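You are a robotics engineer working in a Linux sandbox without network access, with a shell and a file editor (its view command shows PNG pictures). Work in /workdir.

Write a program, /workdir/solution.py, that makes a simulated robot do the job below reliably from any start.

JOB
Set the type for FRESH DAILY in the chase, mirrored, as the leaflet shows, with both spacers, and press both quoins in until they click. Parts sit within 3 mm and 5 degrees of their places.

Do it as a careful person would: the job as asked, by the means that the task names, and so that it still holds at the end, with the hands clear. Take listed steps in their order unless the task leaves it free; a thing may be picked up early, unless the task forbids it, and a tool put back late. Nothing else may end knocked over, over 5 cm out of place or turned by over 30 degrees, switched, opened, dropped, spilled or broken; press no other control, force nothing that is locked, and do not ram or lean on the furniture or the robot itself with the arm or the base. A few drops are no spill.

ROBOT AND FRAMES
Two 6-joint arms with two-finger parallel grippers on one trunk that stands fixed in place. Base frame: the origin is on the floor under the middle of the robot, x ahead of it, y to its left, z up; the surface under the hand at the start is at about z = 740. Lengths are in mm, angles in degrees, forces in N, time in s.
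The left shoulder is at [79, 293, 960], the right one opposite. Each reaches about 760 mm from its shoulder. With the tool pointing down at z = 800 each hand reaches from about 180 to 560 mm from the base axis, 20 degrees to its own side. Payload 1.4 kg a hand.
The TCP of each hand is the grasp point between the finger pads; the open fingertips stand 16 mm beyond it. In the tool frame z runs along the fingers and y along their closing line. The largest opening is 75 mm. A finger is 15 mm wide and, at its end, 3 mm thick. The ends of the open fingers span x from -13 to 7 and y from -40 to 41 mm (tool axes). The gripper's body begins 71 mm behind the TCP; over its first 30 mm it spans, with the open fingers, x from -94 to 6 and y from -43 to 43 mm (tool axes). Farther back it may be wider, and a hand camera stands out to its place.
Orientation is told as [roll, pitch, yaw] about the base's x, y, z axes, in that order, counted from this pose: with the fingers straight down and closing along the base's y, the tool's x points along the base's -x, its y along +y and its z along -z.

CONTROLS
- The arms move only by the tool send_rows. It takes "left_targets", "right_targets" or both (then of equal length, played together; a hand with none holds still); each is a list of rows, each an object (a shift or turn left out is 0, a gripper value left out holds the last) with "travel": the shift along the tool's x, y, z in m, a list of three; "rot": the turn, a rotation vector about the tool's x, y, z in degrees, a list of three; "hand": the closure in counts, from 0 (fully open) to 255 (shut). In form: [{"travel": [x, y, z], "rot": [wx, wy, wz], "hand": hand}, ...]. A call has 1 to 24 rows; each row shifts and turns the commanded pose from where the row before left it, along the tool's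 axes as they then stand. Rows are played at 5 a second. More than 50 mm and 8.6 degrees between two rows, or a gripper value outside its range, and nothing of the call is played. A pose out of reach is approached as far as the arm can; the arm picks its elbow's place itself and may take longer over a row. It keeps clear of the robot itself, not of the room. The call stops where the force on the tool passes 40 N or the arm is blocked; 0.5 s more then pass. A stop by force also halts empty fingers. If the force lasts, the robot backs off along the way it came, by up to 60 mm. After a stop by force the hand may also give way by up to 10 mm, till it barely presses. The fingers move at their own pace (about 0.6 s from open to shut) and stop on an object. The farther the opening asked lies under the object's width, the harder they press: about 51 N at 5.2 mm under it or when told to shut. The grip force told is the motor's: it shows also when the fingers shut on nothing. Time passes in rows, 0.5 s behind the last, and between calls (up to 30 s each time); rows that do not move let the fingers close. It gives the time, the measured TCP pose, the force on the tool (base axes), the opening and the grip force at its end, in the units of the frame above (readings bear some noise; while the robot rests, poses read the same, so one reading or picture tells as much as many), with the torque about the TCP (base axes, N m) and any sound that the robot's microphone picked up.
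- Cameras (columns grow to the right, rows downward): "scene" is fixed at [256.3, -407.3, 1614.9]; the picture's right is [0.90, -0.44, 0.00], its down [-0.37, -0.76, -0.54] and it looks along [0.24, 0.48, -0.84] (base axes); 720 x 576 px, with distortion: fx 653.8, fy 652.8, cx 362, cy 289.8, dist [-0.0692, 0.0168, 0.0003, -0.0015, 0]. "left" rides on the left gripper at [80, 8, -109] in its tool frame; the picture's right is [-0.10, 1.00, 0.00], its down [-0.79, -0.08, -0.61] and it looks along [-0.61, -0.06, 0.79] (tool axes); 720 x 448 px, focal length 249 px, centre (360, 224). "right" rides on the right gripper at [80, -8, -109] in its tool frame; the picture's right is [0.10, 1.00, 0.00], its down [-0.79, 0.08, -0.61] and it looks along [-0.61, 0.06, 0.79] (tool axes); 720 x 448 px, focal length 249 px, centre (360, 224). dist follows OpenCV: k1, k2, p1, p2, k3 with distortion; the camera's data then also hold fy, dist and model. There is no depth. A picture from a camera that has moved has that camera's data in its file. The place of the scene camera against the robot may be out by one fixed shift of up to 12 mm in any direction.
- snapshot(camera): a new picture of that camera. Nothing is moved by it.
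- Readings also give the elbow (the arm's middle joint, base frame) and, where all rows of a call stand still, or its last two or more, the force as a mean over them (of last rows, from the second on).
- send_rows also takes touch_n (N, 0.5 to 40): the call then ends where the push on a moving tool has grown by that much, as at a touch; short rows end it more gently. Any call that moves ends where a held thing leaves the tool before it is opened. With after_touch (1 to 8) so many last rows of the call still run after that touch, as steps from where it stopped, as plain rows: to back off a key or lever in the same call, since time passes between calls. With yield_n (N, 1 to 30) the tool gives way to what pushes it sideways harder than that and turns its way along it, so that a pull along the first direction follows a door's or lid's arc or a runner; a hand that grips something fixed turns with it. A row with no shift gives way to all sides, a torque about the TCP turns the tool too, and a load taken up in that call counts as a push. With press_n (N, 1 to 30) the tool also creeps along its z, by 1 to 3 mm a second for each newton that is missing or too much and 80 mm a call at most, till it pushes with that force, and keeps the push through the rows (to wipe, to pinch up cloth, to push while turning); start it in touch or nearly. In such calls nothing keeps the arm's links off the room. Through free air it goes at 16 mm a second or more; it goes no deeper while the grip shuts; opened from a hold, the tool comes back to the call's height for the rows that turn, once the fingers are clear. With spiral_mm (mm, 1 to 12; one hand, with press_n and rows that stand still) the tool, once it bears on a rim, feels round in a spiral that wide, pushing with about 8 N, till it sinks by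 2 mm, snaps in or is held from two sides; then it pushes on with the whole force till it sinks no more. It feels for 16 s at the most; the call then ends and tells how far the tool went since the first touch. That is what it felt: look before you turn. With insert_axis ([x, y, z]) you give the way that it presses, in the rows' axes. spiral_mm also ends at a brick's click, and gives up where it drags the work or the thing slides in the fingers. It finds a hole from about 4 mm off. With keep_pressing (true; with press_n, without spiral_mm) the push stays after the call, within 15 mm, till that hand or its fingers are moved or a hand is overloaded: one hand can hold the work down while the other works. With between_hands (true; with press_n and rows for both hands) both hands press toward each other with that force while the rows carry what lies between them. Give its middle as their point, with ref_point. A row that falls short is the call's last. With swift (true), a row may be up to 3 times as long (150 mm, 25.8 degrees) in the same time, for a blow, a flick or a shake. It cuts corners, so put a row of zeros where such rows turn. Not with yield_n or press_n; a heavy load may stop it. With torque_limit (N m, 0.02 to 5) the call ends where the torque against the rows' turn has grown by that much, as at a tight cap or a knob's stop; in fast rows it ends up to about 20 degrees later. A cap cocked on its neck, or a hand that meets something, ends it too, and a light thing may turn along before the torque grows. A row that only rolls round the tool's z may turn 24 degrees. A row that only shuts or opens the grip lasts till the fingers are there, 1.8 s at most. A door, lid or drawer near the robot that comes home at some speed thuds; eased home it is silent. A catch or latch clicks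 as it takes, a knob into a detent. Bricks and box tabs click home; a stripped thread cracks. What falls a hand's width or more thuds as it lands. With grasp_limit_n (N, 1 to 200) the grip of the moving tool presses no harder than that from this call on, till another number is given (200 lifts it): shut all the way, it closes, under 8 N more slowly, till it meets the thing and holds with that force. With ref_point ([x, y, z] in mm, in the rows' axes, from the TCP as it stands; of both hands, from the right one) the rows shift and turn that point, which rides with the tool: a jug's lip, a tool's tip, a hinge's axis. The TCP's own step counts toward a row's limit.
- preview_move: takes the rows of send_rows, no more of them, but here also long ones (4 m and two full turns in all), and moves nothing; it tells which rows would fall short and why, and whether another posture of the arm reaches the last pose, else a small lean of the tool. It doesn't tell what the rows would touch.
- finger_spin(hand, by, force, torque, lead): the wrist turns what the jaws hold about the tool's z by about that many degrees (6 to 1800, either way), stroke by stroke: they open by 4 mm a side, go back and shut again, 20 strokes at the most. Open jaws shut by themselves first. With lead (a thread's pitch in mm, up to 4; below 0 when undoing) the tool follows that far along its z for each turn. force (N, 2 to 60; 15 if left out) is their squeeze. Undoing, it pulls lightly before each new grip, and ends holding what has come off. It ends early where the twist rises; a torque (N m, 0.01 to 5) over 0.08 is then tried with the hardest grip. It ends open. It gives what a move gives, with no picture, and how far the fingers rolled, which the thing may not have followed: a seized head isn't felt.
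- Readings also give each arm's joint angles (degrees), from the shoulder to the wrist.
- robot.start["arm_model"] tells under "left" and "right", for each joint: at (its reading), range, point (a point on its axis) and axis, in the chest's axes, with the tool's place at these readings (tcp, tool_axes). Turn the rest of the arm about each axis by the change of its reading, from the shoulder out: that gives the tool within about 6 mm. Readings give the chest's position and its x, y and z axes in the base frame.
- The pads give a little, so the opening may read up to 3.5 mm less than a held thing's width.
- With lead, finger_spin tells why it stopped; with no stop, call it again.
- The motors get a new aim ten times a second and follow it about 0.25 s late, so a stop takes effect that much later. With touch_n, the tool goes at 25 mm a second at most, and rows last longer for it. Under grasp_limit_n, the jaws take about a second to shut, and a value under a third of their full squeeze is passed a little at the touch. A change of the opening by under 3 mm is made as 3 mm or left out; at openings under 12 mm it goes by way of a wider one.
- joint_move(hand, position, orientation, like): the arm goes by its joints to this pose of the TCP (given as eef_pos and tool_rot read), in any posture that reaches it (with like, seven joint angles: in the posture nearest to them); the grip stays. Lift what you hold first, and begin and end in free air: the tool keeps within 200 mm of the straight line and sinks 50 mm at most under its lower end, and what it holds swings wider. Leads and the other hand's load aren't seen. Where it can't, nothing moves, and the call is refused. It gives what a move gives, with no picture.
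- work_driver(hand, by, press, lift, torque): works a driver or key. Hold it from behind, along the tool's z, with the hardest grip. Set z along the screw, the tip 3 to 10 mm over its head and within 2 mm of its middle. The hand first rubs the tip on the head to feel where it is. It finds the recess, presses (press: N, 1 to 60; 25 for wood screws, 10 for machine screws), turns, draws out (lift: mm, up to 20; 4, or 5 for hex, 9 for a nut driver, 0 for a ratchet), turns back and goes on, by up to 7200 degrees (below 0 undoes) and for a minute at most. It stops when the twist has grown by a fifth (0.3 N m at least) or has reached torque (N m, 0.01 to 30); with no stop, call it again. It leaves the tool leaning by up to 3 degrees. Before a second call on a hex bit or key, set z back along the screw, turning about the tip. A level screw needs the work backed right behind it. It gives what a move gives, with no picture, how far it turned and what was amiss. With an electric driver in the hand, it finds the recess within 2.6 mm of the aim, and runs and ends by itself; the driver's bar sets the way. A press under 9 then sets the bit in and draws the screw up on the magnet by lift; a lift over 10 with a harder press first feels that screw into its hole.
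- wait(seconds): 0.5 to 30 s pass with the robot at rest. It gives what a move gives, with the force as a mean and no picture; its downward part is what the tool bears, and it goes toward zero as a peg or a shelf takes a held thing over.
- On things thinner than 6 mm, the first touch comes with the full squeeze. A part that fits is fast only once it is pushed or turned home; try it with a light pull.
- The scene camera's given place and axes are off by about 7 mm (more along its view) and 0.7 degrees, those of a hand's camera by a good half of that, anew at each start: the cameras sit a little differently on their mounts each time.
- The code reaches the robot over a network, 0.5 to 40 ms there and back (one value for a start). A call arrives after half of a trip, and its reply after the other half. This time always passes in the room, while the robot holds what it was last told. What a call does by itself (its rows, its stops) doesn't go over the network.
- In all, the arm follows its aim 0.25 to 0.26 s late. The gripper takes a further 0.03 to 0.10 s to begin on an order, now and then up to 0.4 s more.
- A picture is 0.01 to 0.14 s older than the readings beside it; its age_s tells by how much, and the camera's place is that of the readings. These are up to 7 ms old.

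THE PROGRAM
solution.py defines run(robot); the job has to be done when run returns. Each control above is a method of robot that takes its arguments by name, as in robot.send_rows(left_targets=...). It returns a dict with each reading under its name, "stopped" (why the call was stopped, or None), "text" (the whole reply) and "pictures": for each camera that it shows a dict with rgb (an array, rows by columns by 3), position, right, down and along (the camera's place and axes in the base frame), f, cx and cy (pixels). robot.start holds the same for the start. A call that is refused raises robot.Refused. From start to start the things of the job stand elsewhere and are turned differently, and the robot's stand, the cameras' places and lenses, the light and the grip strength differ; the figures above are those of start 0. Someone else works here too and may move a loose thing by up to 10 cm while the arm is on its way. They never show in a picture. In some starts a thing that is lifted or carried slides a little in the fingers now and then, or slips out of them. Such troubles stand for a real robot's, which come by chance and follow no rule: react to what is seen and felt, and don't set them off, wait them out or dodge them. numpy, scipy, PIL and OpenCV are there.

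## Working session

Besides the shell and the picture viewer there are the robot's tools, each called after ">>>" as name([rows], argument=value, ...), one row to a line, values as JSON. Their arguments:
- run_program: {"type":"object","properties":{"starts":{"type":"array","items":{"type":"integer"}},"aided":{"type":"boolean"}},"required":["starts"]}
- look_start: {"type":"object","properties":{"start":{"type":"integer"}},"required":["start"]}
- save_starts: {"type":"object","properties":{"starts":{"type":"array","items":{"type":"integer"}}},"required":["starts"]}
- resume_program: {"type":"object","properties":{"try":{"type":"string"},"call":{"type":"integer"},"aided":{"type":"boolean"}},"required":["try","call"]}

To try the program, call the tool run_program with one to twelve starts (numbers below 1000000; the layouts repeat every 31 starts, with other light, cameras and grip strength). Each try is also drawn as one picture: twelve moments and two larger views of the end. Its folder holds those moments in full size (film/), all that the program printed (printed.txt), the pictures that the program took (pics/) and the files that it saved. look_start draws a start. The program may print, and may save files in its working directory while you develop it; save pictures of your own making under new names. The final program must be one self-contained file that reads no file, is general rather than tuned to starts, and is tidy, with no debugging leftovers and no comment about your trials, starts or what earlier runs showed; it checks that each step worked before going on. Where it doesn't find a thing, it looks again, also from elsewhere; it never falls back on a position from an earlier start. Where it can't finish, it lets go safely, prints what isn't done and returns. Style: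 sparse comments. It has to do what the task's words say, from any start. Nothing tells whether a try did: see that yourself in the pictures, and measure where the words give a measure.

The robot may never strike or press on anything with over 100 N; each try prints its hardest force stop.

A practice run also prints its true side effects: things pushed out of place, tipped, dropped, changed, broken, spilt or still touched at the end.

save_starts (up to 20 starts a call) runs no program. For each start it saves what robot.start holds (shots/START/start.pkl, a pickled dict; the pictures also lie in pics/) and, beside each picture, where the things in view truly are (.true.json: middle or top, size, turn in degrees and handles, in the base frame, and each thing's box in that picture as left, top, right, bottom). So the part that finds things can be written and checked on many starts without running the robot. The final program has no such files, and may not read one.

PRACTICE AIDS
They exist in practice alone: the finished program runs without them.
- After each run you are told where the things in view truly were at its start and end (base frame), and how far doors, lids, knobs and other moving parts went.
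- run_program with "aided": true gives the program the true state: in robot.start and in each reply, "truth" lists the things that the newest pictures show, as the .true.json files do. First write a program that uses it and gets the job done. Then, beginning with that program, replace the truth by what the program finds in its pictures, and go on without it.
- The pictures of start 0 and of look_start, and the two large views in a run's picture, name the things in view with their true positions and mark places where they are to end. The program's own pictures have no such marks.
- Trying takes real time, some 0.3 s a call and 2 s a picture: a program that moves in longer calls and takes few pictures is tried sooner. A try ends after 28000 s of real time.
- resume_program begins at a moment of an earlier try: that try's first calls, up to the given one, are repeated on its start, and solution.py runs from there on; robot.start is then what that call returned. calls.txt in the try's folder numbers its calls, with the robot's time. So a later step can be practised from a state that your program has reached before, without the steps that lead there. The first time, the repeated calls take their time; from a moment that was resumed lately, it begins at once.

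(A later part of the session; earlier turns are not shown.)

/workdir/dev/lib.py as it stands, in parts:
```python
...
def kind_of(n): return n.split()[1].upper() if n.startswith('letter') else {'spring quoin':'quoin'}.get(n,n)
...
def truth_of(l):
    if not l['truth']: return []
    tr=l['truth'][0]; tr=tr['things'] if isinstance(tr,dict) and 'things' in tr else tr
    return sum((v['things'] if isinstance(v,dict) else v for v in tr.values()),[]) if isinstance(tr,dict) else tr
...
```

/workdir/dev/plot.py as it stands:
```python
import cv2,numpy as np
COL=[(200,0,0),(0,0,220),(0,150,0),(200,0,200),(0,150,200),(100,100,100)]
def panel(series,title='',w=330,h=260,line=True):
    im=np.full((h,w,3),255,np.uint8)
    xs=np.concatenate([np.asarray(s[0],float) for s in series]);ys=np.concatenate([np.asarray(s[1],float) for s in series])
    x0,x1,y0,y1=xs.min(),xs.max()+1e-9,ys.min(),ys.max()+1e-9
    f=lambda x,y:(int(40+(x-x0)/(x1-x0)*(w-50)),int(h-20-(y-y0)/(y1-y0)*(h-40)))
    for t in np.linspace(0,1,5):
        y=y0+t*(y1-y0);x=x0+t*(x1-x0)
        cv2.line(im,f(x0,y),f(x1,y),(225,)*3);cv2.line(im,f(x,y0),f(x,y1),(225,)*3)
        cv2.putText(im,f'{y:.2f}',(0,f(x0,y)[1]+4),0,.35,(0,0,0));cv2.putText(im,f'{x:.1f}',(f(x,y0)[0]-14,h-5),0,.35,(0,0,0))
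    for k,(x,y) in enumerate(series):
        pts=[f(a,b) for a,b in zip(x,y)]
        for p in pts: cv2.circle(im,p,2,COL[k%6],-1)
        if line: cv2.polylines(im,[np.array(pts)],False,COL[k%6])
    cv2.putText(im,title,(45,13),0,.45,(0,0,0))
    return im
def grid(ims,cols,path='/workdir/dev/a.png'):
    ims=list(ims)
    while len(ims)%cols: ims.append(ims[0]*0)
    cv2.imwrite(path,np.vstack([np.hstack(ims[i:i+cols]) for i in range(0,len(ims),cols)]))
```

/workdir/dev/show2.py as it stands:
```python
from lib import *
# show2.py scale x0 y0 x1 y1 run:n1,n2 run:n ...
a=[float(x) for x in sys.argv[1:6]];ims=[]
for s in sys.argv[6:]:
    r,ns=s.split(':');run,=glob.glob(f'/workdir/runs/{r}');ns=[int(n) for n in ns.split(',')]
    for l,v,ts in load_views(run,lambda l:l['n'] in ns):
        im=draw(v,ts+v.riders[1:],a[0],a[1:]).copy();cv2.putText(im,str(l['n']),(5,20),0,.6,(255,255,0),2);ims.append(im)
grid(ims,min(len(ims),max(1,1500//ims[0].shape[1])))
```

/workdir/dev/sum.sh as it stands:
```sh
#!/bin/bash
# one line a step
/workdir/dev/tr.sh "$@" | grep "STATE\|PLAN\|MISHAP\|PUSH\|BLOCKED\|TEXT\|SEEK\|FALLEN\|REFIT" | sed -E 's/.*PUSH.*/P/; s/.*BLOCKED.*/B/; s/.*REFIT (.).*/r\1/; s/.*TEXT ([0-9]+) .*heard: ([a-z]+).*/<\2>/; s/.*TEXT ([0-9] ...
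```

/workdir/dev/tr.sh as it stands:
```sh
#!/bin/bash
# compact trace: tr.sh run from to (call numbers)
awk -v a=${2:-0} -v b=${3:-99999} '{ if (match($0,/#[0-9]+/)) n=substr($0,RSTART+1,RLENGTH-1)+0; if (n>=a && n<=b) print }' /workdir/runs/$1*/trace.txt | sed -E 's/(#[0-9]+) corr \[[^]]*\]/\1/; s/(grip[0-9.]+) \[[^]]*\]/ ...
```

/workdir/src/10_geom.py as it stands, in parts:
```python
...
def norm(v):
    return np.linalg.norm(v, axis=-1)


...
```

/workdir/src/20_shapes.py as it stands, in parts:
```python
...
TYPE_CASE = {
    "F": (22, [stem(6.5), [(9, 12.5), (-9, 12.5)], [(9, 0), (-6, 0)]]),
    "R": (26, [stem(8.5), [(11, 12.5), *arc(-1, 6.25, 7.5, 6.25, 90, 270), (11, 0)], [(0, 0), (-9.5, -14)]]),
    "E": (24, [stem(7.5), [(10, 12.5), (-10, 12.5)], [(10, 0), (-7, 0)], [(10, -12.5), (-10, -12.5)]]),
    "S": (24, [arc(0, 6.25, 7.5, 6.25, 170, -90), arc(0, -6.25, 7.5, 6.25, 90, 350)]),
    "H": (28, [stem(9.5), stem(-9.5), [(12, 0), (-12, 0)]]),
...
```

>>> run_program(starts=[3,2,4,5,7,8], aided=true)

```text
start 3: the program ran to its end; ended at 2162 s after 2000 calls; force stops 0; side effects: type quoin0 is still touched; picture: runs/025_start3/film.png
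truly, at the start (base frame, mm): letter f block middle [601.0, -206.0, 754.0], turned 85.0 degrees; letter r block middle [582.0, 275.0, 754.0], turned -88.0 degrees; letter e block middle [489.0, -245.0, 754.0], turned 123.0 degrees; letter s block middle [396.0, 43.0, 754.0], turned -80.0 degrees; letter h block middle [404.0, 120.0, 754.0], turned 132.0 degrees; letter d block middle [354.0, 308.0, 754.0], turned -113.0 degrees; letter a block middle [685.0, 243.0, 754.0], turned -154.0 degrees; letter i block middle [549.0, -270.0, 754.0], turned 141.0 degrees; letter l block middle [460.0, -15.0, 754.0], turned -72.0 degrees; letter y block middle [597.0, 200.0, 754.0], turned 66.0 degrees; long spacer middle [416.0, -147.0, 746.0], turned -178.0 degrees; short spacer middle [408.0, -42.0, 746.0], turned -171.0 degrees; spring quoin middle [496.0, -70.0, 749.0], turned 2.0 degrees; spring quoin middle [521.0, -144.0, 749.0], turned 75.0 degrees; letter t block middle [470.0, 207.0, 754.0], turned -96.0 degrees; letter p block middle [395.0, -198.0, 754.0], turned -90.0 degrees
truly, at the end (base frame, mm): letter f block middle [618.0, -62.0, 762.0], turned -90.0 degrees; letter r block middle [618.0, -38.0, 762.0], turned -90.0 degrees; letter e block middle [618.0, -13.0, 762.0], turned -90.0 degrees; letter s block middle [618.0, 11.0, 762.0], turned -90.0 degrees; letter h block middle [618.0, 37.0, 762.0], turned -90.0 degrees; letter d block middle [563.0, -61.0, 762.0], turned -90.0 degrees; letter a block middle [563.0, -32.0, 762.0], turned -90.0 degrees; letter i block middle [563.0, -10.0, 762.0], turned 90.0 degrees; letter l block middle [563.0, 9.0, 762.0], turned -90.0 degrees; letter y block middle [564.0, 35.0, 762.0], turned -90.0 degrees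; long spacer middle [591.0, -8.0, 754.0], turned 90.0 degrees; short spacer middle [590.0, -81.0, 754.0], turned 90.0 degrees; spring quoin middle [563.0, -98.0, 761.0], turned 89.0 degrees; spring quoin middle [613.0, -98.0, 760.0], turned 89.0 degrees; letter p block middle [395.0, -198.0, 754.0], turned -90.0 degrees; leaflet middle [806.0, -22.0, 873.0], turned -79.0 degrees
Trying again: long spacer would not go in
Trying again: long spacer would not go in
Trying again: the picture does not show what it should
Trying again: the picture does not show what it should
Trying again: H would not go in
Trying again: the picture does not show what it should
stopped by limit
cpu 313

start 2: the program ran to its end; ended at 913 s after 864 calls; force stops 0; side effects: none; picture: runs/025_start2/film.png
truly, at the start (base frame, mm): letter f block middle [474.0, -149.0, 754.0], turned 57.0 degrees; letter r block middle [591.0, 364.0, 754.0], turned -93.0 degrees; letter e block middle [440.0, 14.0, 754.0], turned 149.0 degrees; letter s block middle [410.0, 241.0, 754.0], turned 108.0 degrees; letter h block middle [373.0, -32.0, 754.0], turned -137.0 degrees; letter d block middle [338.0, 323.0, 754.0], turned -86.0 degrees; letter a block middle [663.0, 276.0, 754.0], turned 97.0 degrees; letter i block middle [314.0, 2.0, 754.0], turned 58.0 degrees; letter l block middle [353.0, 245.0, 754.0], turned -103.0 degrees; letter y block middle [640.0, 213.0, 754.0], turned -11.0 degrees; long spacer middle [595.0, -56.0, 746.0], turned 29.0 degrees; short spacer middle [364.0, 89.0, 746.0], turned 20.0 degrees; spring quoin middle [443.0, 174.0, 749.0], turned 66.0 degrees; spring quoin middle [414.0, -109.0, 749.0], turned 130.0 degrees; letter t block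 middle [420.0, 307.0, 754.0], turned -96.0 degrees; letter p block middle [345.0, -98.0, 754.0], turned -90.0 degrees
truly, at the end (base frame, mm): letter f block middle [568.0, 37.0, 762.0], turned -90.0 degrees; letter r block middle [568.0, 61.0, 762.0], turned -90.0 degrees; letter e block middle [568.0, 86.0, 762.0], turned -90.0 degrees; letter s block middle [568.0, 110.0, 762.0], turned -90.0 degrees; letter h block middle [568.0, 136.0, 762.0], turned 90.0 degrees; letter d block middle [512.0, 39.0, 762.0], turned -90.0 degrees; letter a block middle [513.0, 68.0, 762.0], turned -90.0 degrees; letter i block middle [513.0, 90.0, 762.0], turned 90.0 degrees; letter l block middle [513.0, 109.0, 762.0], turned -90.0 degrees; letter y block middle [514.0, 136.0, 762.0], turned -90.0 degrees; long spacer middle [541.0, 91.0, 754.0], turned 90.0 degrees; short spacer middle [540.0, 19.0, 754.0], turned 90.0 degrees; spring quoin middle [517.0, 2.0, 760.0], turned 90.0 degrees; spring quoin middle [563.0, 2.0, 760.0], turned -90.0 degrees; letter t block middle [420.0, 307.0, 754.0], turned -96.0 degrees; letter p block middle [345.0, -98.0, 754.0], turned -90.0 degrees
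cpu 61

start 4: the program ran to its end; ended at 1471 s after 1178 calls; force stops 0; side effects: none; picture: runs/025_start4/film.png
truly, at the start (base frame, mm): letter f block middle [436.0, -143.0, 754.0], turned 110.0 degrees; letter r block middle [552.0, 176.0, 754.0], turned 39.0 degrees; letter e block middle [361.0, -201.0, 754.0], turned -38.0 degrees; letter s block middle [523.0, 258.0, 754.0], turned 107.0 degrees; letter h block middle [273.0, 339.0, 754.0], turned 110.0 degrees; letter d block middle [566.0, 324.0, 754.0], turned 177.0 degrees; letter a block middle [444.0, 204.0, 754.0], turned -116.0 degrees; letter i block middle [275.0, -7.0, 754.0], turned 111.0 degrees; letter l block middle [402.0, 357.0, 754.0], turned 72.0 degrees; letter y block middle [439.0, 264.0, 754.0], turned 66.0 degrees; long spacer middle [364.0, 33.0, 746.0], turned -90.0 degrees; short spacer middle [292.0, 144.0, 746.0], turned -39.0 degrees; spring quoin middle [563.0, -134.0, 749.0], turned -56.0 degrees; spring quoin middle [549.0, -222.0, 749.0], turned -131.0 degrees; letter p block middle [295.0, -148.0, 754.0], turned -90.0 degrees; letter t block middle [370.0, 257.0, 754.0], turned -96.0 degrees
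truly, at the end (base frame, mm): letter f block middle [518.0, -13.0, 762.0], turned -89.0 degrees; letter r block middle [518.0, 11.0, 762.0], turned -89.0 degrees; letter e block middle [518.0, 36.0, 762.0], turned -89.0 degrees; letter s block middle [518.0, 60.0, 762.0], turned -89.0 degrees; letter h block middle [518.0, 86.0, 762.0], turned 90.0 degrees; letter d block middle [463.0, -11.0, 762.0], turned -90.0 degrees; letter a block middle [463.0, 18.0, 762.0], turned -90.0 degrees; letter i block middle [463.0, 40.0, 762.0], turned 90.0 degrees; letter l block middle [463.0, 59.0, 762.0], turned -90.0 degrees; letter y block middle [463.0, 85.0, 762.0], turned -91.0 degrees; long spacer middle [491.0, 42.0, 754.0], turned -90.0 degrees; short spacer middle [490.0, -31.0, 754.0], turned -90.0 degrees; spring quoin middle [513.0, -48.0, 760.0], turned 90.0 degrees; spring quoin middle [467.0, -48.0, 760.0], turned 90.0 degrees; letter t block middle [370.0, 257.0, 754.0], turned -96.0 degrees; letter p block middle [295.0, -148.0, 754.0], turned -90.0 degrees
Trying again: long spacer is no longer where it was
Trying again: the fingers did not get round quoin
Trying again: quoin has turned in the fingers
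Trying again: quoin has turned in the fingers
Trying again: stopped in row 16 (right hand): the held thing left the tool; the commanded pose is now the measured one
Trying again: quoin has turned in the fingers
cpu 187

start 5: the program ran to its end; ended at 867 s after 822 calls; force stops 0; side effects: none; picture: runs/025_start5/film.png
truly, at the start (base frame, mm): letter f block middle [461.0, -138.0, 754.0], turned -50.0 degrees; letter r block middle [422.0, 343.0, 754.0], turned 64.0 degrees; letter e block middle [324.0, -32.0, 754.0], turned -10.0 degrees; letter s block middle [327.0, 188.0, 754.0], turned -106.0 degrees; letter h block middle [493.0, 326.0, 754.0], turned 128.0 degrees; letter d block middle [395.0, 138.0, 754.0], turned 15.0 degrees; letter a block middle [583.0, 246.0, 754.0], turned -98.0 degrees; letter i block middle [338.0, -264.0, 754.0], turned -91.0 degrees; letter l block middle [454.0, -77.0, 754.0], turned -33.0 degrees; letter y block middle [535.0, 140.0, 754.0], turned -90.0 degrees; long spacer middle [392.0, -95.0, 746.0], turned -90.0 degrees; short spacer middle [414.0, 57.0, 746.0], turned -116.0 degrees; spring quoin middle [421.0, -244.0, 749.0], turned -157.0 degrees; spring quoin middle [589.0, -214.0, 749.0], turned 22.0 degrees; letter p block middle [345.0, -198.0, 754.0], turned -90.0 degrees; letter t block middle [420.0, 207.0, 754.0], turned -96.0 degrees
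truly, at the end (base frame, mm): letter f block middle [568.0, -63.0, 762.0], turned -90.0 degrees; letter r block middle [568.0, -39.0, 762.0], turned -90.0 degrees; letter e block middle [568.0, -15.0, 762.0], turned -90.0 degrees; letter s block middle [568.0, 10.0, 762.0], turned -90.0 degrees; letter h block middle [568.0, 37.0, 762.0], turned 90.0 degrees; letter d block middle [512.0, -61.0, 762.0], turned -90.0 degrees; letter a block middle [513.0, -33.0, 762.0], turned -90.0 degrees; letter i block middle [513.0, -11.0, 762.0], turned -90.0 degrees; letter l block middle [514.0, 8.0, 762.0], turned -90.0 degrees; letter y block middle [513.0, 35.0, 762.0], turned -90.0 degrees; long spacer middle [541.0, -9.0, 754.0], turned 90.0 degrees; short spacer middle [541.0, -82.0, 754.0], turned -90.0 degrees; spring quoin middle [563.0, -98.0, 760.0], turned -90.0 degrees; spring quoin middle [517.0, -98.0, 760.0], turned -90.0 degrees; letter p block middle [345.0, -198.0, 754.0], turned -90.0 degrees; letter t block middle [420.0, 207.0, 754.0], turned -96.0 degrees
Trying again: quoin has turned in the fingers
cpu 74

start 7: the program ran to its end; ended at 900 s after 819 calls; force stops 0; side effects: none; picture: runs/025_start7/film.png
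truly, at the start (base frame, mm): letter f block middle [376.0, 72.0, 754.0], turned -132.0 degrees; letter r block middle [554.0, 259.0, 754.0], turned 72.0 degrees; letter e block middle [471.0, -158.0, 754.0], turned 151.0 degrees; letter s block middle [441.0, 170.0, 754.0], turned 46.0 degrees; letter h block middle [269.0, 182.0, 754.0], turned 148.0 degrees; letter d block middle [301.0, -21.0, 754.0], turned 64.0 degrees; letter a block middle [578.0, 59.0, 754.0], turned -131.0 degrees; letter i block middle [459.0, -219.0, 754.0], turned 168.0 degrees; letter l block middle [448.0, 262.0, 754.0], turned -19.0 degrees; letter y block middle [343.0, 164.0, 754.0], turned 94.0 degrees; long spacer middle [362.0, -77.0, 746.0], turned 172.0 degrees; short spacer middle [371.0, 358.0, 746.0], turned -2.0 degrees; spring quoin middle [298.0, 44.0, 749.0], turned 38.0 degrees; spring quoin middle [381.0, -199.0, 749.0], turned -120.0 degrees; letter p block middle [295.0, -148.0, 754.0], turned -90.0 degrees; letter t block middle [370.0, 257.0, 754.0], turned -96.0 degrees
truly, at the end (base frame, mm): letter f block middle [518.0, -13.0, 762.0], turned -90.0 degrees; letter r block middle [518.0, 11.0, 762.0], turned -90.0 degrees; letter d block middle [462.0, -10.0, 762.0], turned -90.0 degrees; letter a block middle [462.0, 18.0, 762.0], turned -90.0 degrees; letter i block middle [463.0, 40.0, 762.0], turned -90.0 degrees; letter l block middle [463.0, 59.0, 762.0], turned -90.0 degrees; letter y block middle [464.0, 85.0, 762.0], turned -90.0 degrees; long spacer middle [491.0, 42.0, 754.0], turned 90.0 degrees; short spacer middle [489.0, -31.0, 754.0], turned -90.0 degrees; spring quoin middle [513.0, -48.0, 760.0], turned -90.0 degrees; spring quoin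 middle [467.0, -48.0, 760.0], turned -90.0 degrees; letter t block middle [370.0, 257.0, 754.0], turned -96.0 degrees; letter p block middle [295.0, -148.0, 754.0], turned -90.0 degrees; green work t-shirt middle [535.0, 653.0, 781.0], its own corners (two of the hem, then the upper outer ends) [[399.0, 697.0, 742.0], [535.0, 671.0, 741.0], [449.0, 576.0, 743.0], [465.0, 731.0, 741.0]], the middle of its top edge [674.0, 644.0, 749.0], 13% lying open
Trying again: a pose was out of reach
cpu 74

start 8: the program ran to its end; ended at 1031 s after 985 calls; force stops 0; side effects: none; picture: runs/025_start8/film.png
truly, at the start (base frame, mm): letter f block middle [440.0, -274.0, 754.0], turned 47.0 degrees; letter r block middle [382.0, 163.0, 754.0], turned 18.0 degrees; letter e block middle [356.0, -138.0, 754.0], turned 155.0 degrees; letter s block middle [347.0, -203.0, 754.0], turned -76.0 degrees; letter h block middle [431.0, 223.0, 754.0], turned -130.0 degrees; letter d block middle [615.0, 97.0, 754.0], turned -80.0 degrees; letter a block middle [315.0, -41.0, 754.0], turned 41.0 degrees; letter i block middle [530.0, -367.0, 754.0], turned -29.0 degrees; letter l block middle [320.0, 124.0, 754.0], turned 17.0 degrees; letter y block middle [641.0, 47.0, 754.0], turned 86.0 degrees; long spacer middle [436.0, -151.0, 746.0], turned -59.0 degrees; short spacer middle [427.0, -27.0, 746.0], turned 34.0 degrees; spring quoin middle [426.0, -339.0, 749.0], turned -51.0 degrees; spring quoin middle [609.0, -370.0, 749.0], turned -71.0 degrees; letter p block middle [345.0, -298.0, 754.0], turned -90.0 degrees; green work t-shirt middle [585.0, 503.0, 781.0], its own corners (two of the hem, then the upper outer ends) [[449.0, 547.0,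 742.0], [585.0, 521.0, 741.0], [499.0, 426.0, 743.0], [515.0, 581.0, 741.0]], the middle of its top edge [724.0, 494.0, 749.0], 13% lying open
truly, at the end (base frame, mm): letter f block middle [568.0, -163.0, 762.0], turned -90.0 degrees; letter r block middle [568.0, -139.0, 762.0], turned -90.0 degrees; letter e block middle [568.0, -114.0, 762.0], turned -90.0 degrees; letter s block middle [568.0, -90.0, 762.0], turned -90.0 degrees; letter h block middle [568.0, -64.0, 762.0], turned 90.0 degrees; letter d block middle [512.0, -160.0, 762.0], turned -90.0 degrees; letter a block middle [512.0, -132.0, 762.0], turned -91.0 degrees; letter i block middle [513.0, -110.0, 762.0], turned 89.0 degrees; letter l block middle [513.0, -91.0, 762.0], turned -91.0 degrees; letter y block middle [513.0, -65.0, 762.0], turned -91.0 degrees; long spacer middle [541.0, -109.0, 754.0], turned 90.0 degrees; short spacer middle [539.0, -181.0, 754.0], turned -90.0 degrees; spring quoin middle [563.0, -198.0, 760.0], turned 90.0 degrees; spring quoin middle [517.0, -198.0, 760.0], turned -90.0 degrees; letter p block middle [345.0, -298.0, 754.0], turned -90.0 degrees; green work t-shirt middle [585.0, 503.0, 781.0], its own corners (two of the hem, then the upper outer ends) [[449.0, 547.0, 742.0], [585.0, 521.0, 741.0], [499.0, 426.0, 743.0], [515.0, 581.0, 741.0]], the middle of its top edge [724.0, 494.0, 749.0], 13% lying open
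Trying again: long spacer would not go in
Trying again: quoin has turned in the fingers
cpu 79
```

```bash
cd /workdir; W=190 dev/sum.sh 025_start3; echo; W=190 dev/sum.sh 025_start4 | tail -22
```

```text
2 
22 short spacer rw14 20>20 409,-47>590,-89 
69 P 
86 long spacer rw18 0>0 414,-152>400,-100 ; lw18 -20>-20/12 400,-100>591,-16 
109 long spacer lw18 -20>-20/12 397,-103>591,-16 B !! step long spacer would not go in 
232 long spacer lw18 -24/10>-25/12 590,-17>591,-16 B B B !! step long spacer would not go in 
343 ASIDE long spacer lw18 -23/13>-25 592,-17>480,340 
361 long spacer lw18 -20>-20/12 480,341>591,-16 rl 
412 F rw22 27>27 600,-214>440,-130 ; rw22 41>41 440,-130>618,-71 
449 F rw22 41>41 436,-131>618,-71 
483 R lw26 54>54 589,266>618,-47 rR 
531 P rs rF rR 
548 E rw36 0>0 487,-251>440,-130 ; lw24 48>48 440,-130>619,-21 
585 E lw24 48>48 440,-130>619,-21 !! track the picture does not show what it should rF 
617 E lw23 48/1>48 616,-16>619,-21 rs rE 
637 S lw24 41>41 398,38>619,2 rF rS 
674 P rs rF rS 
697 H lw28 41>41 408,116>620,28 rs rH rl 
740 P rE rS rH rl 
759 SEEK H [615.7 28.3 761.8] FALLEN 769 ('H', array([619.2, 28.2, 761.8]), array([., ., 1.]), np.float64(.36), 198) 
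769 P rH 
792 SEEK H [619.2 28.2 761.8] FALLEN 802 ('H', array([617.7, 28.7, 766.1]), array([-.3, 0 , 1]), np.float64(.67), 247) 
802 H lw36 37/17>34 617,28>450,130 ; lw28 41>41 450,130>620,28 
830 H lw28 41>41 448,130>620,28 rs rF rH rl 
871 P rH 
892 SEEK H [611.8 28.3 761.8] FALLEN 901 ('H', array([617.9, 29.4, 766]), array([.3, 0 , 1]), np.float64(.74), 222) 
901 H lw36 33/17>34 617,29>450,130 ; lw28 41>41 450,130>620,28 
932 H lw28 41>41 450,130>620,28 B B B !! track the picture does not show what it should 
1063 H lw28 43/1>44 598,27>620,28 rs rF rR rE rH 
1095 P rH 
1118 SEEK H [618.3 28.1 761.8] FALLEN 1128 None 
1128 SEEK H None FALLEN 1160 ('H', array([619.3, 28 , 766.6]), array([-.3, 0 , .9]), np.float64(.7), 626) 
1160 H lw36 28/20>27 619,28>450,130 ; lw28 41>41 450,130>620,28 
1184 P rs 
1203 H lw28 41>41 448,129>620,28 B B !! step H would not go in rs rF rE rS 
1327 H lw28 54/2>56 613,28>620,28 B B rs rF rE rH 
1414 D lw27 0>0 361,303>390,0 ; rw27 27>27 390,0>563,-68 
1437 D rw27 27>27 391,-1>563,-68 
1479 P rE 
1498 A lw36 48>48 688,233>450,130 ; lw30 41>41 450,130>563,-39 !! track the picture does not show what it should 
1511 A lw36 48>48 689,234>450,130 ; lw30 41>41 450,130>563,-39 
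1540 A lw30 41>41 451,131>563,-39 rE rS 
1590 I rw15 34>34 547,-277>564,-16 B 
1656 L lw22 34>34 461,-19>564,2 B rs rE rS 
1716 P rs rF rE rS rD rl 
1733 P rs rD 
1752 Y lw30 20>20 601,192>450,130 ; lw36 -20>-20 450,130>564,28 
1781 Y lw36 -30>-30 449,132>564,28 
1825 quoin rw38 41>-37/12 518,-149>440,-130 ; rw18 34>34 440,-130>613,-106 
1855 quoin rw18 34>34 439,-129>613,-106 P <snap> P rE 
1893 quoin rw38 41>-37/12 493,-78>450,-130 ; rw18 27>27 450,-130>567,-105 
1921 quoin rw18 27>27 449,-130>567,-105 P P P P P

875 SEEK quoin [462.4 -52.4 803.7] FALLEN 886 ('quoin', array([462.1, -53.3, 760]), array([-., ., 1.]), np.float64(.55), 92) 
886 quoin rw18 10>10 462,-53>466,-54 
889 quoin rw38 41>-37/12 462,-53>360,-210 ; lw38 41>-37/12 360,-210>370,0 ; rw18 10>10 370,0>466,-54 
892 SEEK quoin [462 -53.3 758.5] FALLEN 902 None 
902 SEEK quoin None FALLEN 933 None 
933 SEEK quoin None FALLEN 953 ('quoin', array([462.4, -55.2, 760]), array([-., ., 1.]), np.float64(.41), 200) 
953 quoin rw18 10>10 462,-55>466,-54 
957 quoin lw38 41>-37/12 462,-52>300,0 ; rw38 41>-37/12 300,0>380,-220 ; rw18 10>10 380,-220>466,-54 
961 SEEK quoin [462.1 -52.9 758.5] FALLEN 973 None 
973 SEEK quoin None FALLEN 1004 None 
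1004 SEEK quoin None FALLEN 1024 ('quoin', array([462.4, -55.1, 760]), array([-., ., 1.]), np.float64(.4), 198) 
1024 quoin rw18 10>10 462,-55>466,-54 
1028 quoin lw38 41>-37/12 462,-53>300,0 ; rw38 41>-37/12 300,0>380,-220 ; rw18 10>10 380,-220>466,-54 
1032 SEEK quoin [462.1 -53 758.5] FALLEN 1044 None 
1044 SEEK quoin None FALLEN 1075 None 
1075 SEEK quoin None FALLEN 1095 ('quoin', array([462.4, -55 , 760]), array([-., ., 1.]), np.float64(.4), 196) 
1095 
1095 quoin rw18 10>10 462,-55>466,-54 
1099 quoin rw18 10>10 462,-53>450,-140 ; lw38 41>-37/12 450,-140>300,0 ; rw38 41>-37/12 300,0>360,-220 ; rw18 10>10 360,-220>466,-54 !! step quoin has turned in the fingers 
1118 quoin rw18 9/20>29 448,-141>450,-140 ; lw38 41>-37/12 450,-140>300,0 ; rw38 41>-37/12 300,0>360,-220 ; rw18 10>10 360,-220>466,-54 
1132 quoin rw18 10>10 446,-142>466,-54 P <snap> P rR rE 
1174
```

```bash
cd /workdir && W=190 dev/sum.sh 025_start7 | grep -A2 -B1 "reach"; W=190 dev/sum.sh 025_start5 | tail -7;  W=190 dev/sum.sh 025_start8 | tail -7; cat dev/t2.sh dev/tq.py
```

```text
576 P rE 
596 quoin lw38 41>-37/12 298,49>300,50 ; rw38 10>10 300,50>517,-40 <599 None ["lhand out of reach, approached as far as the arm can: row 2> !! play a pose was out of reach 
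604 quoin lw24 0>0 299,48>300,50 ; rw38 41>-37/12 300,50>300,50 ; rw38 10>10 300,50>517,-40 
633 quoin rw38 41>-37/12 301,49>300,50 ; rw38 10>10 300,50>517,-40 
637 quoin rw38 41>-37/12 583,-213>350,-270 ; rw38 -20>-20 350,-270>562,-99 !! step quoin has turned in the fingers 
659 quoin  ASIDE quoin rw38 -37/21>-45/12 355,-269>350,-270 
671 quoin rw38 0>0 419,-243>330,0 ; lw38 -30>48/12 330,0>430,-240 ; rw38 -20>-20 430,-240>562,-99 
696 quoin lw38 -30>48/12 327,-1>330,0 ; rw38 -20>-20 330,0>562,-99 
723 quoin rw38 -20>-20 327,1>562,-99 P P <snap> P 
769 quoin rw18 10>10 350,-272>516,-98 P P <snap> P 
818
806 quoin rw38 41>-37/12 431,-343>400,-250 ; rw38 -20>-20 400,-250>559,-193 !! step quoin has turned in the fingers 
823 quoin  ASIDE quoin rw38 -36/22>-34/24 407,-254>400,-250 
835 quoin rw38 -20>-20 401,-253>559,-193 P <snap> P 
878 P rR rE 
897 quoin rw38 41>-37/12 614,-358>400,-250 ; rw18 10>10 400,-250>512,-197 
930 quoin rw18 10>10 402,-251>512,-197 P P <snap> P 
981
#!/bin/bash
/workdir/dev/tr.sh "$@" | paste -sd' ' | sed -E 's/ (#|PLAN|SET|MISHAP|TEXT|PUSH|BLOCKED)/\n\1/g; s/ch(\.[0-9]+)\/[0-9]+/c\1/g; s/grip\./g./g' | tr -s ' ' | cut -c1-${W:-140}
from lib import *
run,kind,a,b=sys.argv[1],sys.argv[2],int(sys.argv[3]),int(sys.argv[4])
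V=pickle.load(open(f'runs/{run}/log.pkl','rb'))['V']
for l in V:
    if a<=l['n']<=b and l['truth'] and (l['tag']=='look' or sys.argv[5:]):
        tr=l['truth'][0]; tr=tr['things'] if isinstance(tr,dict) and 'things' in tr else tr
        if isinstance(tr,dict): tr=sum((v['things'] if isinstance(v,dict) else v for v in tr.values()),[])
        print(l['n'],l['tag'],'TRUE',[(t['centre'],t['yaw'],t['tilt']) for t in tr if kind_of(t['name'])==kind],'EST',[(p[:3,3].round().tolist(),p[2,:3].round(1).tolist(),round(float(s),2)) for k,p,s,_ in l['things'] if k==kind])
```

```bash
cd /workdir && W=230 dev/t2.sh 025_start3 715 760 | grep -v "^ *$" | cut -c1-230; python3 dev/tq.py 025_start3 H 728 760 1 | cut -c1-150;  python3 dev/tq.py 025_start3 "long spacer" 400 760 | cut -c1-150
```

```text
#716 c.80 g.58 at [26.5 66.3 16.7 .5 .1 .3] steer miss .4 [1.1 -.2 1.3 -.5 -.1 -.3] jog [0 0 0 -.7 -.5 0] [.1 -.1 .1 -.8 -.5 0] 
#718 c.80 g.53 at [28 63.8 17.1 -.1 -.3 0] jog [0 1.1 0 0 0 0] [.1 .9 0 0 .2 0] 
#720 c.83 g.52 at [26.1 64.7 9.3 .2 .8 0] jog [0 0 0 -.3 0 .1] [-.1 -.1 0 -.6 0 0] 
#722 c.82 g.55 at [28.2 63.5 10.4 -.1 .4 0] jog [0 0 0 .3 0 0] [0 0 0 0 0 .] 
#724 c.82 g.56 at [28 63.6 10.3 -.1 .6 0] jog [0 0 0 .3 0 0] [-.1 0 .2 .1 0 0] 
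#726 c.82 g.60 at [22.5 64.1 10.1 0 13.3 0] 
#728 c.48 g.70 at [29.8 64.9 11.5 .1 .1 0] jog [0 -.9 0 1.1 -.4 .2] [0 -.4 0 .7 -.4 .2] 
#730 c.50 g.59 at [28.6 64.6 12.3 0 .7 -.3] steer miss 1.4 [-1.2 -.8 4.8 0 -.7 .3] jog [0 0 0 .4 0 1.3] [-.1 .1 .1 .2 .1 1.1] 
#732 c.51 g.66 at [27.8 64.2 11.7 -.6 1 .4] jog [0 .7 0 0 0 0] [0 .6 0 0 -.1 -.1] 
#734 c.46 g.31 at [26.6 64.8 6.6 -.5 1.5 .2] steer miss .9 [1 .3 -.6 .4 -1.5 -.2] 
#740 look left t=717 corr [-1 .1 -1.5 .2 .2 .3] c8 n 9 REFIT short spacer .31/33 [-1 -53.6 .3] [-1 -53.6 .3] REFIT H .40/97 [25.9 64.5 -.1] [23.3 64.5 -.5] REFIT long spacer .70/135 [-8.2 19.6 -6.4] [-8.3 19.6 -6.3]
SET s[-1 -53.6 .3]3 l[-8.3 19.6 -6.3]7 F[25.8 -35.8 1.7]5 R[26.4 -11.4 .7]6 E[25.1 13.6 .3]6 S[26.6 37.1 .8]6 H[23.3 64.5 -.5]4 STATE 740 
#747 look right t=732 corr [-.5 -1.5 0 -.3 .3 .2] L9 q3 c9 n 9 
#749 c.78 steer miss .3 [.5 -.5 .3 0 -.1 .2] 
#751 c.73 steer miss .9 [.7 -.4 1.6 -.3 -.2 0] 
PUSH [2.5 -.3 0] read [-14.1 -5.3 3.6] moved [23.2 -4.4 -1 -.7 -.1 -.2] 
#754 c.81 
#759 look right t=747 corr [.9 -.6 .7 -.6 .9 .1] q5 q6 c8 n 9 REFIT E .67/47 [27.2 13.6 .4] [27.4 13.4 1.9] REFIT S .64/62 [26.9 36.7 1] [26.6 37.1 .8] REFIT H .27/87 [23.8 65.5 -.7] [23.3 64.5 -.5] REFIT long spacer .09/99 [-7.5 
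SET s[-1.3 -54.5 0]9 l[-1.2 17.6 .3]9 F[28.4 -35.8 1.2]7 R[27.6 -11.5 .9]6 E[27.4 13.4 1.9]7 S[26.6 37.1 .8]6 STATE 759 SEEK H [615.7 28.3 761.8]
728 track TRUE [([620.0, 37.0, 773.0], 90.0, 14)] EST []
730 track TRUE [([619.0, 37.0, 775.0], 90.0, 13)] EST []
732 track TRUE [([618.0, 36.0, 774.0], 90.0, 13)] EST []
734 track TRUE [([617.0, 37.0, 769.0], 90.0, 13)] EST []
740 look TRUE [([615.0, 36.0, 766.0], 90.0, 17)] EST [([619.0, 28.0, 762.0], [0.0, 0.0, 1.0], 0.33)]
747 look TRUE [([615.0, 36.0, 766.0], 90.0, 17)] EST [([616.0, 28.0, 762.0], [0.0, 0.0, 1.0], 0.13)]
749 track TRUE [([615.0, 36.0, 766.0], 90.0, 17)] EST [([616.0, 28.0, 762.0], [0.0, 0.0, 1.0], 0.08)]
751 track TRUE [([615.0, 36.0, 766.0], 90.0, 17)] EST [([616.0, 28.0, 762.0], [0.0, 0.0, 1.0], 0.13)]
754 track TRUE [([616.0, 37.0, 767.0], 91.0, 18)] EST [([616.0, 28.0, 762.0], [0.0, 0.0, 1.0], 0.0)]
759 look TRUE [([615.0, 36.0, 766.0], 90.0, 17)] EST [([616.0, 28.0, 762.0], [0.0, 0.0, 1.0], 0.21)]
412 look TRUE [([587.0, -8.0, 754.0], 87.0, 0)] EST [([593.0, -18.0, 754.0], [0.0, 0.0, 1.0], 0.1)]
416 look TRUE [([587.0, -8.0, 754.0], 87.0, 0)] EST [([588.0, -16.0, 754.0], [0.0, -0.0, 1.0], 0.95)]
439 look TRUE [([587.0, -8.0, 754.0], 87.0, 0)] EST [([588.0, -16.0, 754.0], [0.0, -0.0, 1.0], 0.94)]
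449 look TRUE [([587.0, -8.0, 754.0], 87.0, 0)] EST [([588.0, -16.0, 754.0], [0.0, -0.0, 1.0], 0.94)]
453 look TRUE [([587.0, -8.0, 754.0], 87.0, 0)] EST [([588.0, -16.0, 754.0], [0.0, -0.0, 1.0], 0.83)]
465 look TRUE [([587.0, -8.0, 754.0], 87.0, 0)] EST [([588.0, -16.0, 754.0], [0.0, -0.0, 1.0], 0.67)]
483 look TRUE [([587.0, -8.0, 754.0], 87.0, 0)] EST [([588.0, -16.0, 754.0], [0.0, -0.0, 1.0], 0.73)]
487 look TRUE [([587.0, -8.0, 754.0], 87.0, 0)] EST [([587.0, -17.0, 754.0], [-0.0, -0.0, 1.0], 0.7)]
501 look TRUE [([587.0, -8.0, 754.0], 87.0, 0)] EST [([587.0, -17.0, 754.0], [-0.0, -0.0, 1.0], 0.59)]
531 look TRUE [([587.0, -8.0, 754.0], 87.0, 0)] EST [([587.0, -17.0, 754.0], [-0.0, -0.0, 1.0], 0.55)]
536 look TRUE [([587.0, -8.0, 754.0], 87.0, 0)] EST [([587.0, -17.0, 754.0], [0.0, -0.0, 1.0], 0.75)]
548 look TRUE [([587.0, -8.0, 754.0], 87.0, 0)] EST [([587.0, -17.0, 754.0], [0.0, -0.0, 1.0], 0.74)]
552 look TRUE [([587.0, -8.0, 754.0], 87.0, 0)] EST [([587.0, -16.0, 754.0], [0.0, 0.0, 1.0], 0.85)]
571 look TRUE [([587.0, -8.0, 754.0], 87.0, 0)] EST [([587.0, -16.0, 754.0], [0.0, 0.0, 1.0], 0.71)]
585 look TRUE [([587.0, -8.0, 754.0], 87.0, 0)] EST [([587.0, -16.0, 754.0], [0.0, 0.0, 1.0], 0.82)]
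589 look TRUE [([587.0, -8.0, 754.0], 87.0, 0)] EST [([587.0, -16.0, 754.0], [0.0, 0.0, 1.0], 0.58)]
601 look TRUE [([587.0, -8.0, 754.0], 87.0, 0)] EST [([587.0, -16.0, 754.0], [0.0, 0.0, 1.0], 0.66)]
617 look TRUE [([582.0, -9.0, 754.0], 83.0, 0)] EST [([587.0, -16.0, 754.0], [0.0, 0.0, 1.0], 0.1)]
619 look TRUE [([582.0, -9.0, 754.0], 83.0, 0)] EST [([583.0, -16.0, 754.0], [0.0, 0.0, 1.0], 0.61)]
637 look TRUE [([582.0, -9.0, 754.0], 83.0, 0)] EST [([583.0, -16.0, 754.0], [0.0, 0.0, 1.0], 0.62)]
640 look TRUE [([582.0, -9.0, 754.0], 83.0, 0)] EST [([583.0, -16.0, 754.0], [0.0, 0.0, 1.0], 0.63)]
652 look TRUE [([582.0, -9.0, 754.0], 83.0, 0)] EST [([583.0, -16.0, 754.0], [0.0, 0.0, 1.0], 0.76)]
674 look TRUE [([582.0, -9.0, 754.0], 83.0, 0)] EST [([583.0, -16.0, 754.0], [0.0, 0.0, 1.0], 0.76)]
679 look TRUE [([582.0, -9.0, 754.0], 83.0, 0)] EST [([583.0, -16.0, 754.0], [0.0, 0.0, 1.0], 0.87)]
697 look TRUE [([582.0, -9.0, 754.0], 83.0, 0)] EST [([583.0, -16.0, 754.0], [0.0, 0.0, 1.0], 0.85)]
700 look TRUE [([582.0, -9.0, 754.0], 83.0, 0)] EST [([584.0, -16.0, 754.0], [0.0, 0.0, 1.0], 0.73)]
710 look TRUE [([582.0, -9.0, 754.0], 83.0, 0)] EST [([584.0, -16.0, 754.0], [0.0, 0.0, 1.0], 0.78)]
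740 look TRUE [([583.0, -9.0, 754.0], 83.0, 0)] EST [([584.0, -16.0, 754.0], [0.0, 0.0, 1.0], 0.64)]
747 look TRUE [([583.0, -9.0, 754.0], 83.0, 0)] EST [([583.0, -16.0, 754.0], [0.0, 0.0, 1.0], 0.82)]
759 look TRUE [([589.0, -9.0, 754.0], 90.0, 0)] EST [([583.0, -16.0, 754.0], [0.0, 0.0, 1.0], 0.06)]
```

```bash
cd /workdir && python3 dev/tq.py 025_start3 H 714 727 1 | cut -c1-70; python3 dev/show2.py 3 250 130 470 340 025_start3:724,726,728; grep -n "#72[468] " runs/025_start3/trace.txt | cut -c1-200
```

```text
714 track TRUE [([616.0, 38.0, 797.0], 90.0, 1)] EST []
716 track TRUE [([617.0, 38.0, 779.0], 90.0, 1)] EST []
718 track TRUE [([618.0, 35.0, 779.0], 90.0, 1)] EST []
720 track TRUE [([616.0, 36.0, 771.0], 90.0, 1)] EST []
722 track TRUE [([618.0, 35.0, 772.0], 90.0, 1)] EST []
724 track TRUE [([618.0, 35.0, 772.0], 90.0, 1)] EST []
726 track TRUE [([617.0, 36.0, 771.0], 90.0, 1)] EST []
619:    #724 corr [-0.1  0.1 -0.1  0.   0.   0. ] ch0.82/178 grip0.56 [-0.   0.   0.1] at [28.  63.6 10.3 -0.1  0.6 -0. ] F [ 7. -5. -1.]
621:    #726 corr [-0.1 -1.1  0.4 -0.1 -0.1 -0.1] ch0.82/177 grip0.60 [ 2.9 -3.8 12.7] at [22.5 64.1 10.1  0.  13.3 -0. ] F [ 7. -4. -1.]
622:    #728 corr [-0.2  1.4 -1.5 -0.1  0.2  0. ] ch0.48/136 grip0.70 [-3.2  3.7 -0.4] at [29.8 64.9 11.5  0.1  0.1 -0. ] F [ 9. -6. -4.]
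```

View /workdir/dev/a.png

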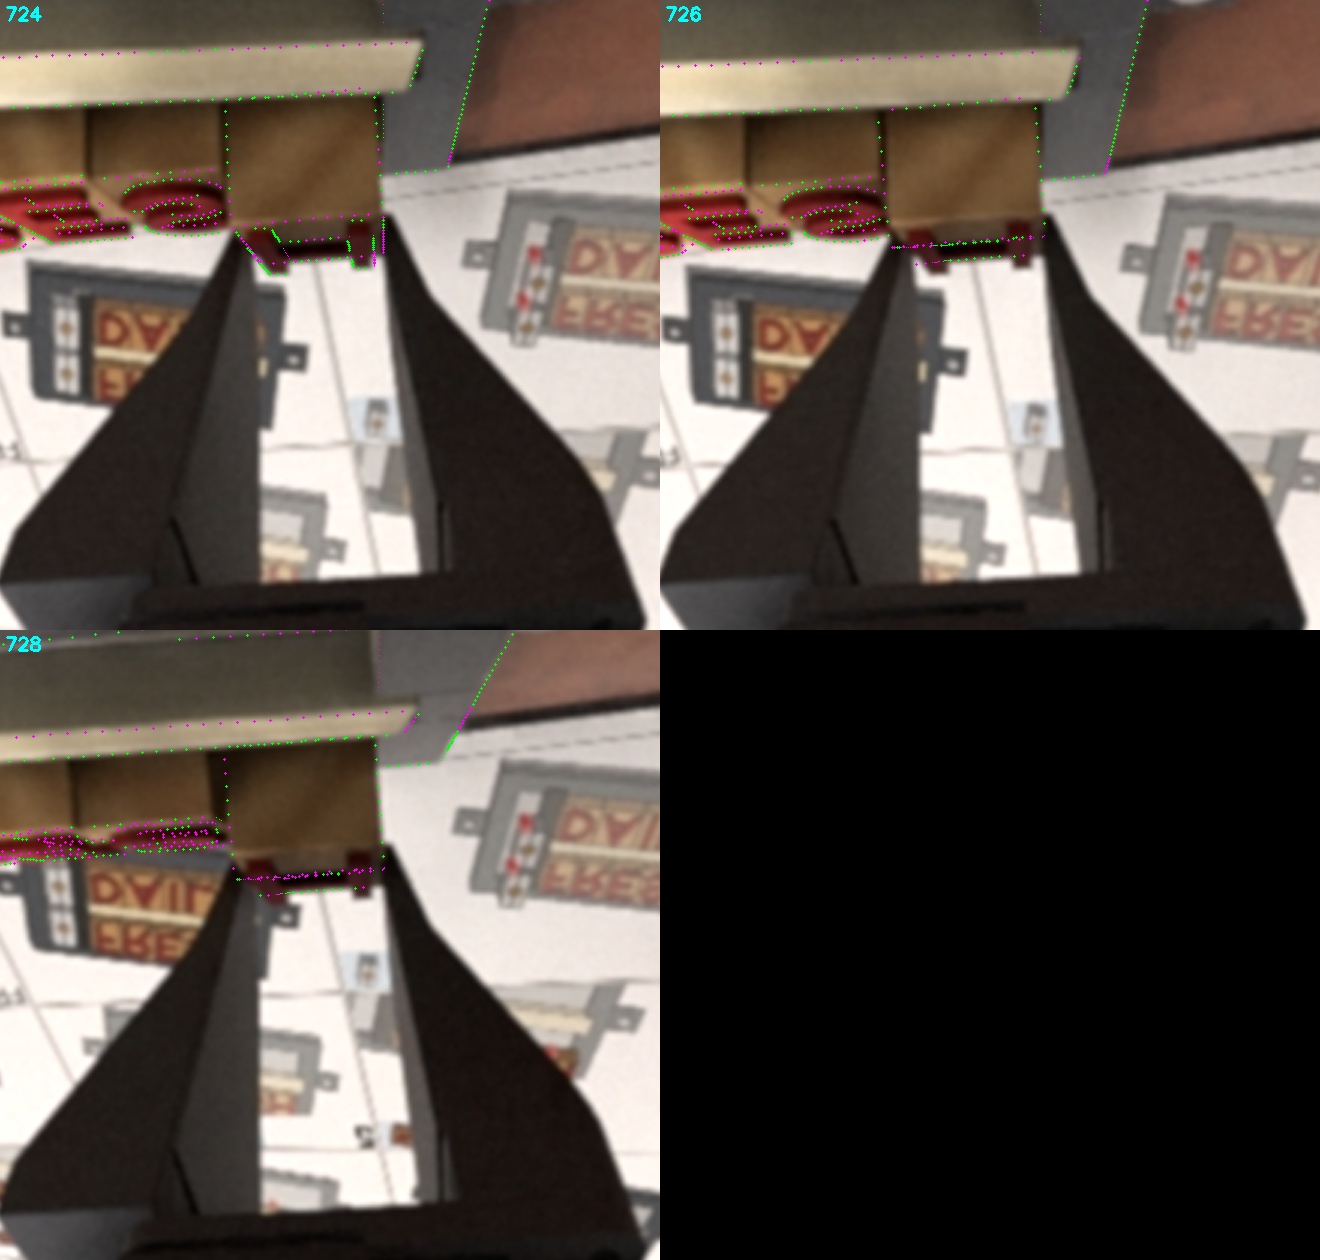

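```bash
cd /workdir && cat dev/lib.py | sed -n 1,80p; cat > dev/tilts.py <<'E'
from lib import *
import glob
for run in sorted(sum((glob.glob(f'runs/{r}_start*') for r in sys.argv[1:]),[])):
    V=pickle.load(open(run+'/log.pkl','rb'))['V']; out=[]; last=None
    for l in V:
        if l['held'] and l['truth']:
            k,p=l['held']; tr=truth_of(l)
            c=[t for t in tr if kind_of(t['name'])==k and np.linalg.norm(np.array(t['centre'])-p[:3,3])<30]
            if not c or k not in TYPE_CASE: continue
            est=np.degrees(np.arccos(min(1,p[2,2]))); bad=abs(est-c[0]['tilt'])>4
            if bad and last!=k: out.append(f"{l['n']}:{k} {est:.0f}/{c[0]['tilt']}")
            last=k if bad else None
    print(run[5:],' '.join(out))
E
python3 dev/tilts.py 023 024 025
```

```text
import os;os.environ["OMP_NUM_THREADS"]=os.environ["OPENBLAS_NUM_THREADS"]="1"
import glob,pickle,json,sys,time
sys.path.insert(0,'/workdir/dev')
for _f in sorted(glob.glob('/workdir/src/*.py')): exec(compile(open(_f).read(),_f,'exec'))
np.set_printoptions(suppress=True,precision=2,linewidth=200)
from plot import grid,panel
def draw(view,things,sc=3,crop=None,others=()):
    im=cv2.resize((view.image*[1,1.05,1.05])[...,::-1].clip(0,255).astype(np.uint8),None,fx=sc,fy=sc,interpolation=cv2.INTER_CUBIC)
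    for t in things:
        o=Outline(view,t,[*things,*others])
        if not len(o.points): continue
        o.search(1.5);P=carry(t.pose,o.points);m=o.misses(P)
        for u,w,tr,e in zip(view.project(P),o.weight,o.trust,m):
            cv2.circle(im,tuple(int(round(a)) for a in((u+.5)*sc-.5)),1 if w>.3 else 0,(0,255,0) if abs(e)<.8 and tr>.15 else (255,0,255),-1)
    if crop: im=im[int(crop[1]*sc):int(crop[3]*sc),int(crop[0]*sc):int(crop[2]*sc)]
    return im
def readpose(r,h): return frame(Rotation.from_euler('xyz',r[h+'_tool_rot'],degrees=True).as_matrix(),r[h+'_eef_pos'])@DOWN
def kind_of(n): return n.split()[1].upper() if n.startswith('letter') else {'spring quoin':'quoin'}.get(n,n)
def true_thing(t):
    k=kind_of(t['name'])
    if k not in SHAPES: return None
    T=shift(*t['centre'][:2],np.mean(t['foot_top_z']))@turn('z',t['yaw']+90)
    if k=='quoin' and t['tilt']>45: T=T@turn('x',-90)
    return Thing(k,T)
def true_layout(s):
    ts={}
    for c in ('scene','left','right'):
        for t in json.load(open(f'/workdir/shots/{s%31}/pics/000_{c}.true.json'))['things']:
            if true_thing(t): ts[(t['name'],tuple(t['centre']))]=true_thing(t)
    return list(ts.values())
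def describe(t,pick):
    a,b=pick@t.grasp,t.put@t.grasp;f=lambda T:round(np.degrees(np.arctan2(-T[2,0],-T[2,2])));l=lambda T:round(np.degrees(np.arccos(min(1,abs(T[2,:3]).max()))))
    return f"{t.arm.name[0]}{t.width}:{f(a)}{'/%d'%l(pick) if l(pick) else ''}{'>%d'%f(b) if f(a)!=f(b) else ''}{'/%d'%l(t.put) if l(t.put) else ''}"
def load_views(run,keep=lambda l:True):
    """(log entry, View, things) for each logged picture"""
    V=pickle.load(open(f'{run}/log.pkl','rb'))['V'];snaps=[int(l.split()[0]) for l in open(f'{run}/calls.txt') if 'snapshot' in l]
    files=[f for f in sorted(glob.glob(f'{run}/pics/*.png'),key=lambda f:int(os.path.basename(f).split('_')[0])) if not os.path.basename(f).startswith('000')]
    byn=dict(zip(snaps,files))
    for l in V:
        if not keep(l) or l['n'] not in byn: continue
        f=byn[l['n']];p=json.load(open(f[:-4]+'.json'));p['rgb']=cv2.imread(f)[...,::-1].copy()
        v=View(p,l['balance']);v.read=v.pose;v.pose=l['pose'];v.riders=[Thing('hand',l['pose']@inv(l['mount']),hand_shape(l['opening']))]
        if l['held']: v.riders.append(Thing(*l['held']))
        yield l,v,[Thing(k,T) for k,T,*_ in l['things']]
def truth_of(l):
    if not l['truth']: return []
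    tr=l['truth'][0]; tr=tr['things'] if isinstance(tr,dict) and 'things' in tr else tr
    return sum((v['things'] if isinstance(v,dict) else v for v in tr.values()),[]) if isinstance(tr,dict) else tr
def true_chase(s):
    L=true_layout(s); return ([t.place+[195.3,170,-14] for t in L if t.kind=='P']+[t.place+[120.3,-235,-14] for t in L if t.kind=='T'])[0]
def load_state(run,n):
    class U(pickle.Unpickler):
        def persistent_load(s,i): return None if i=='robot' else SHAPES[i[1:]] if i[0]=='S' else globals()[i[1:]]
    return U(open(f'/workdir/runs/{run}/{n if isinstance(n,str) else "state%d"%n}.pkl','rb')).load()
023_start11 
023_start20 154:F 10/0
023_start25 
023_start26 
023_start28 
023_start3 314:F 10/2 475:F 13/1 732:E 9/1
024_start1 
024_start22 
024_start25 
024_start28 420:D 14/2 428:D 1/5
024_start3 594:E 7/1
024_start6 
025_start2 
025_start3 726:H 13/1 855:H 21/1 963:H 21/0 1018:H 12/2 1055:H 2/20 1087:H 18/2 1224:H 20/1
025_start4 
025_start5 582:L 10/1
025_start7 
025_start8 707:Y 7/2
```

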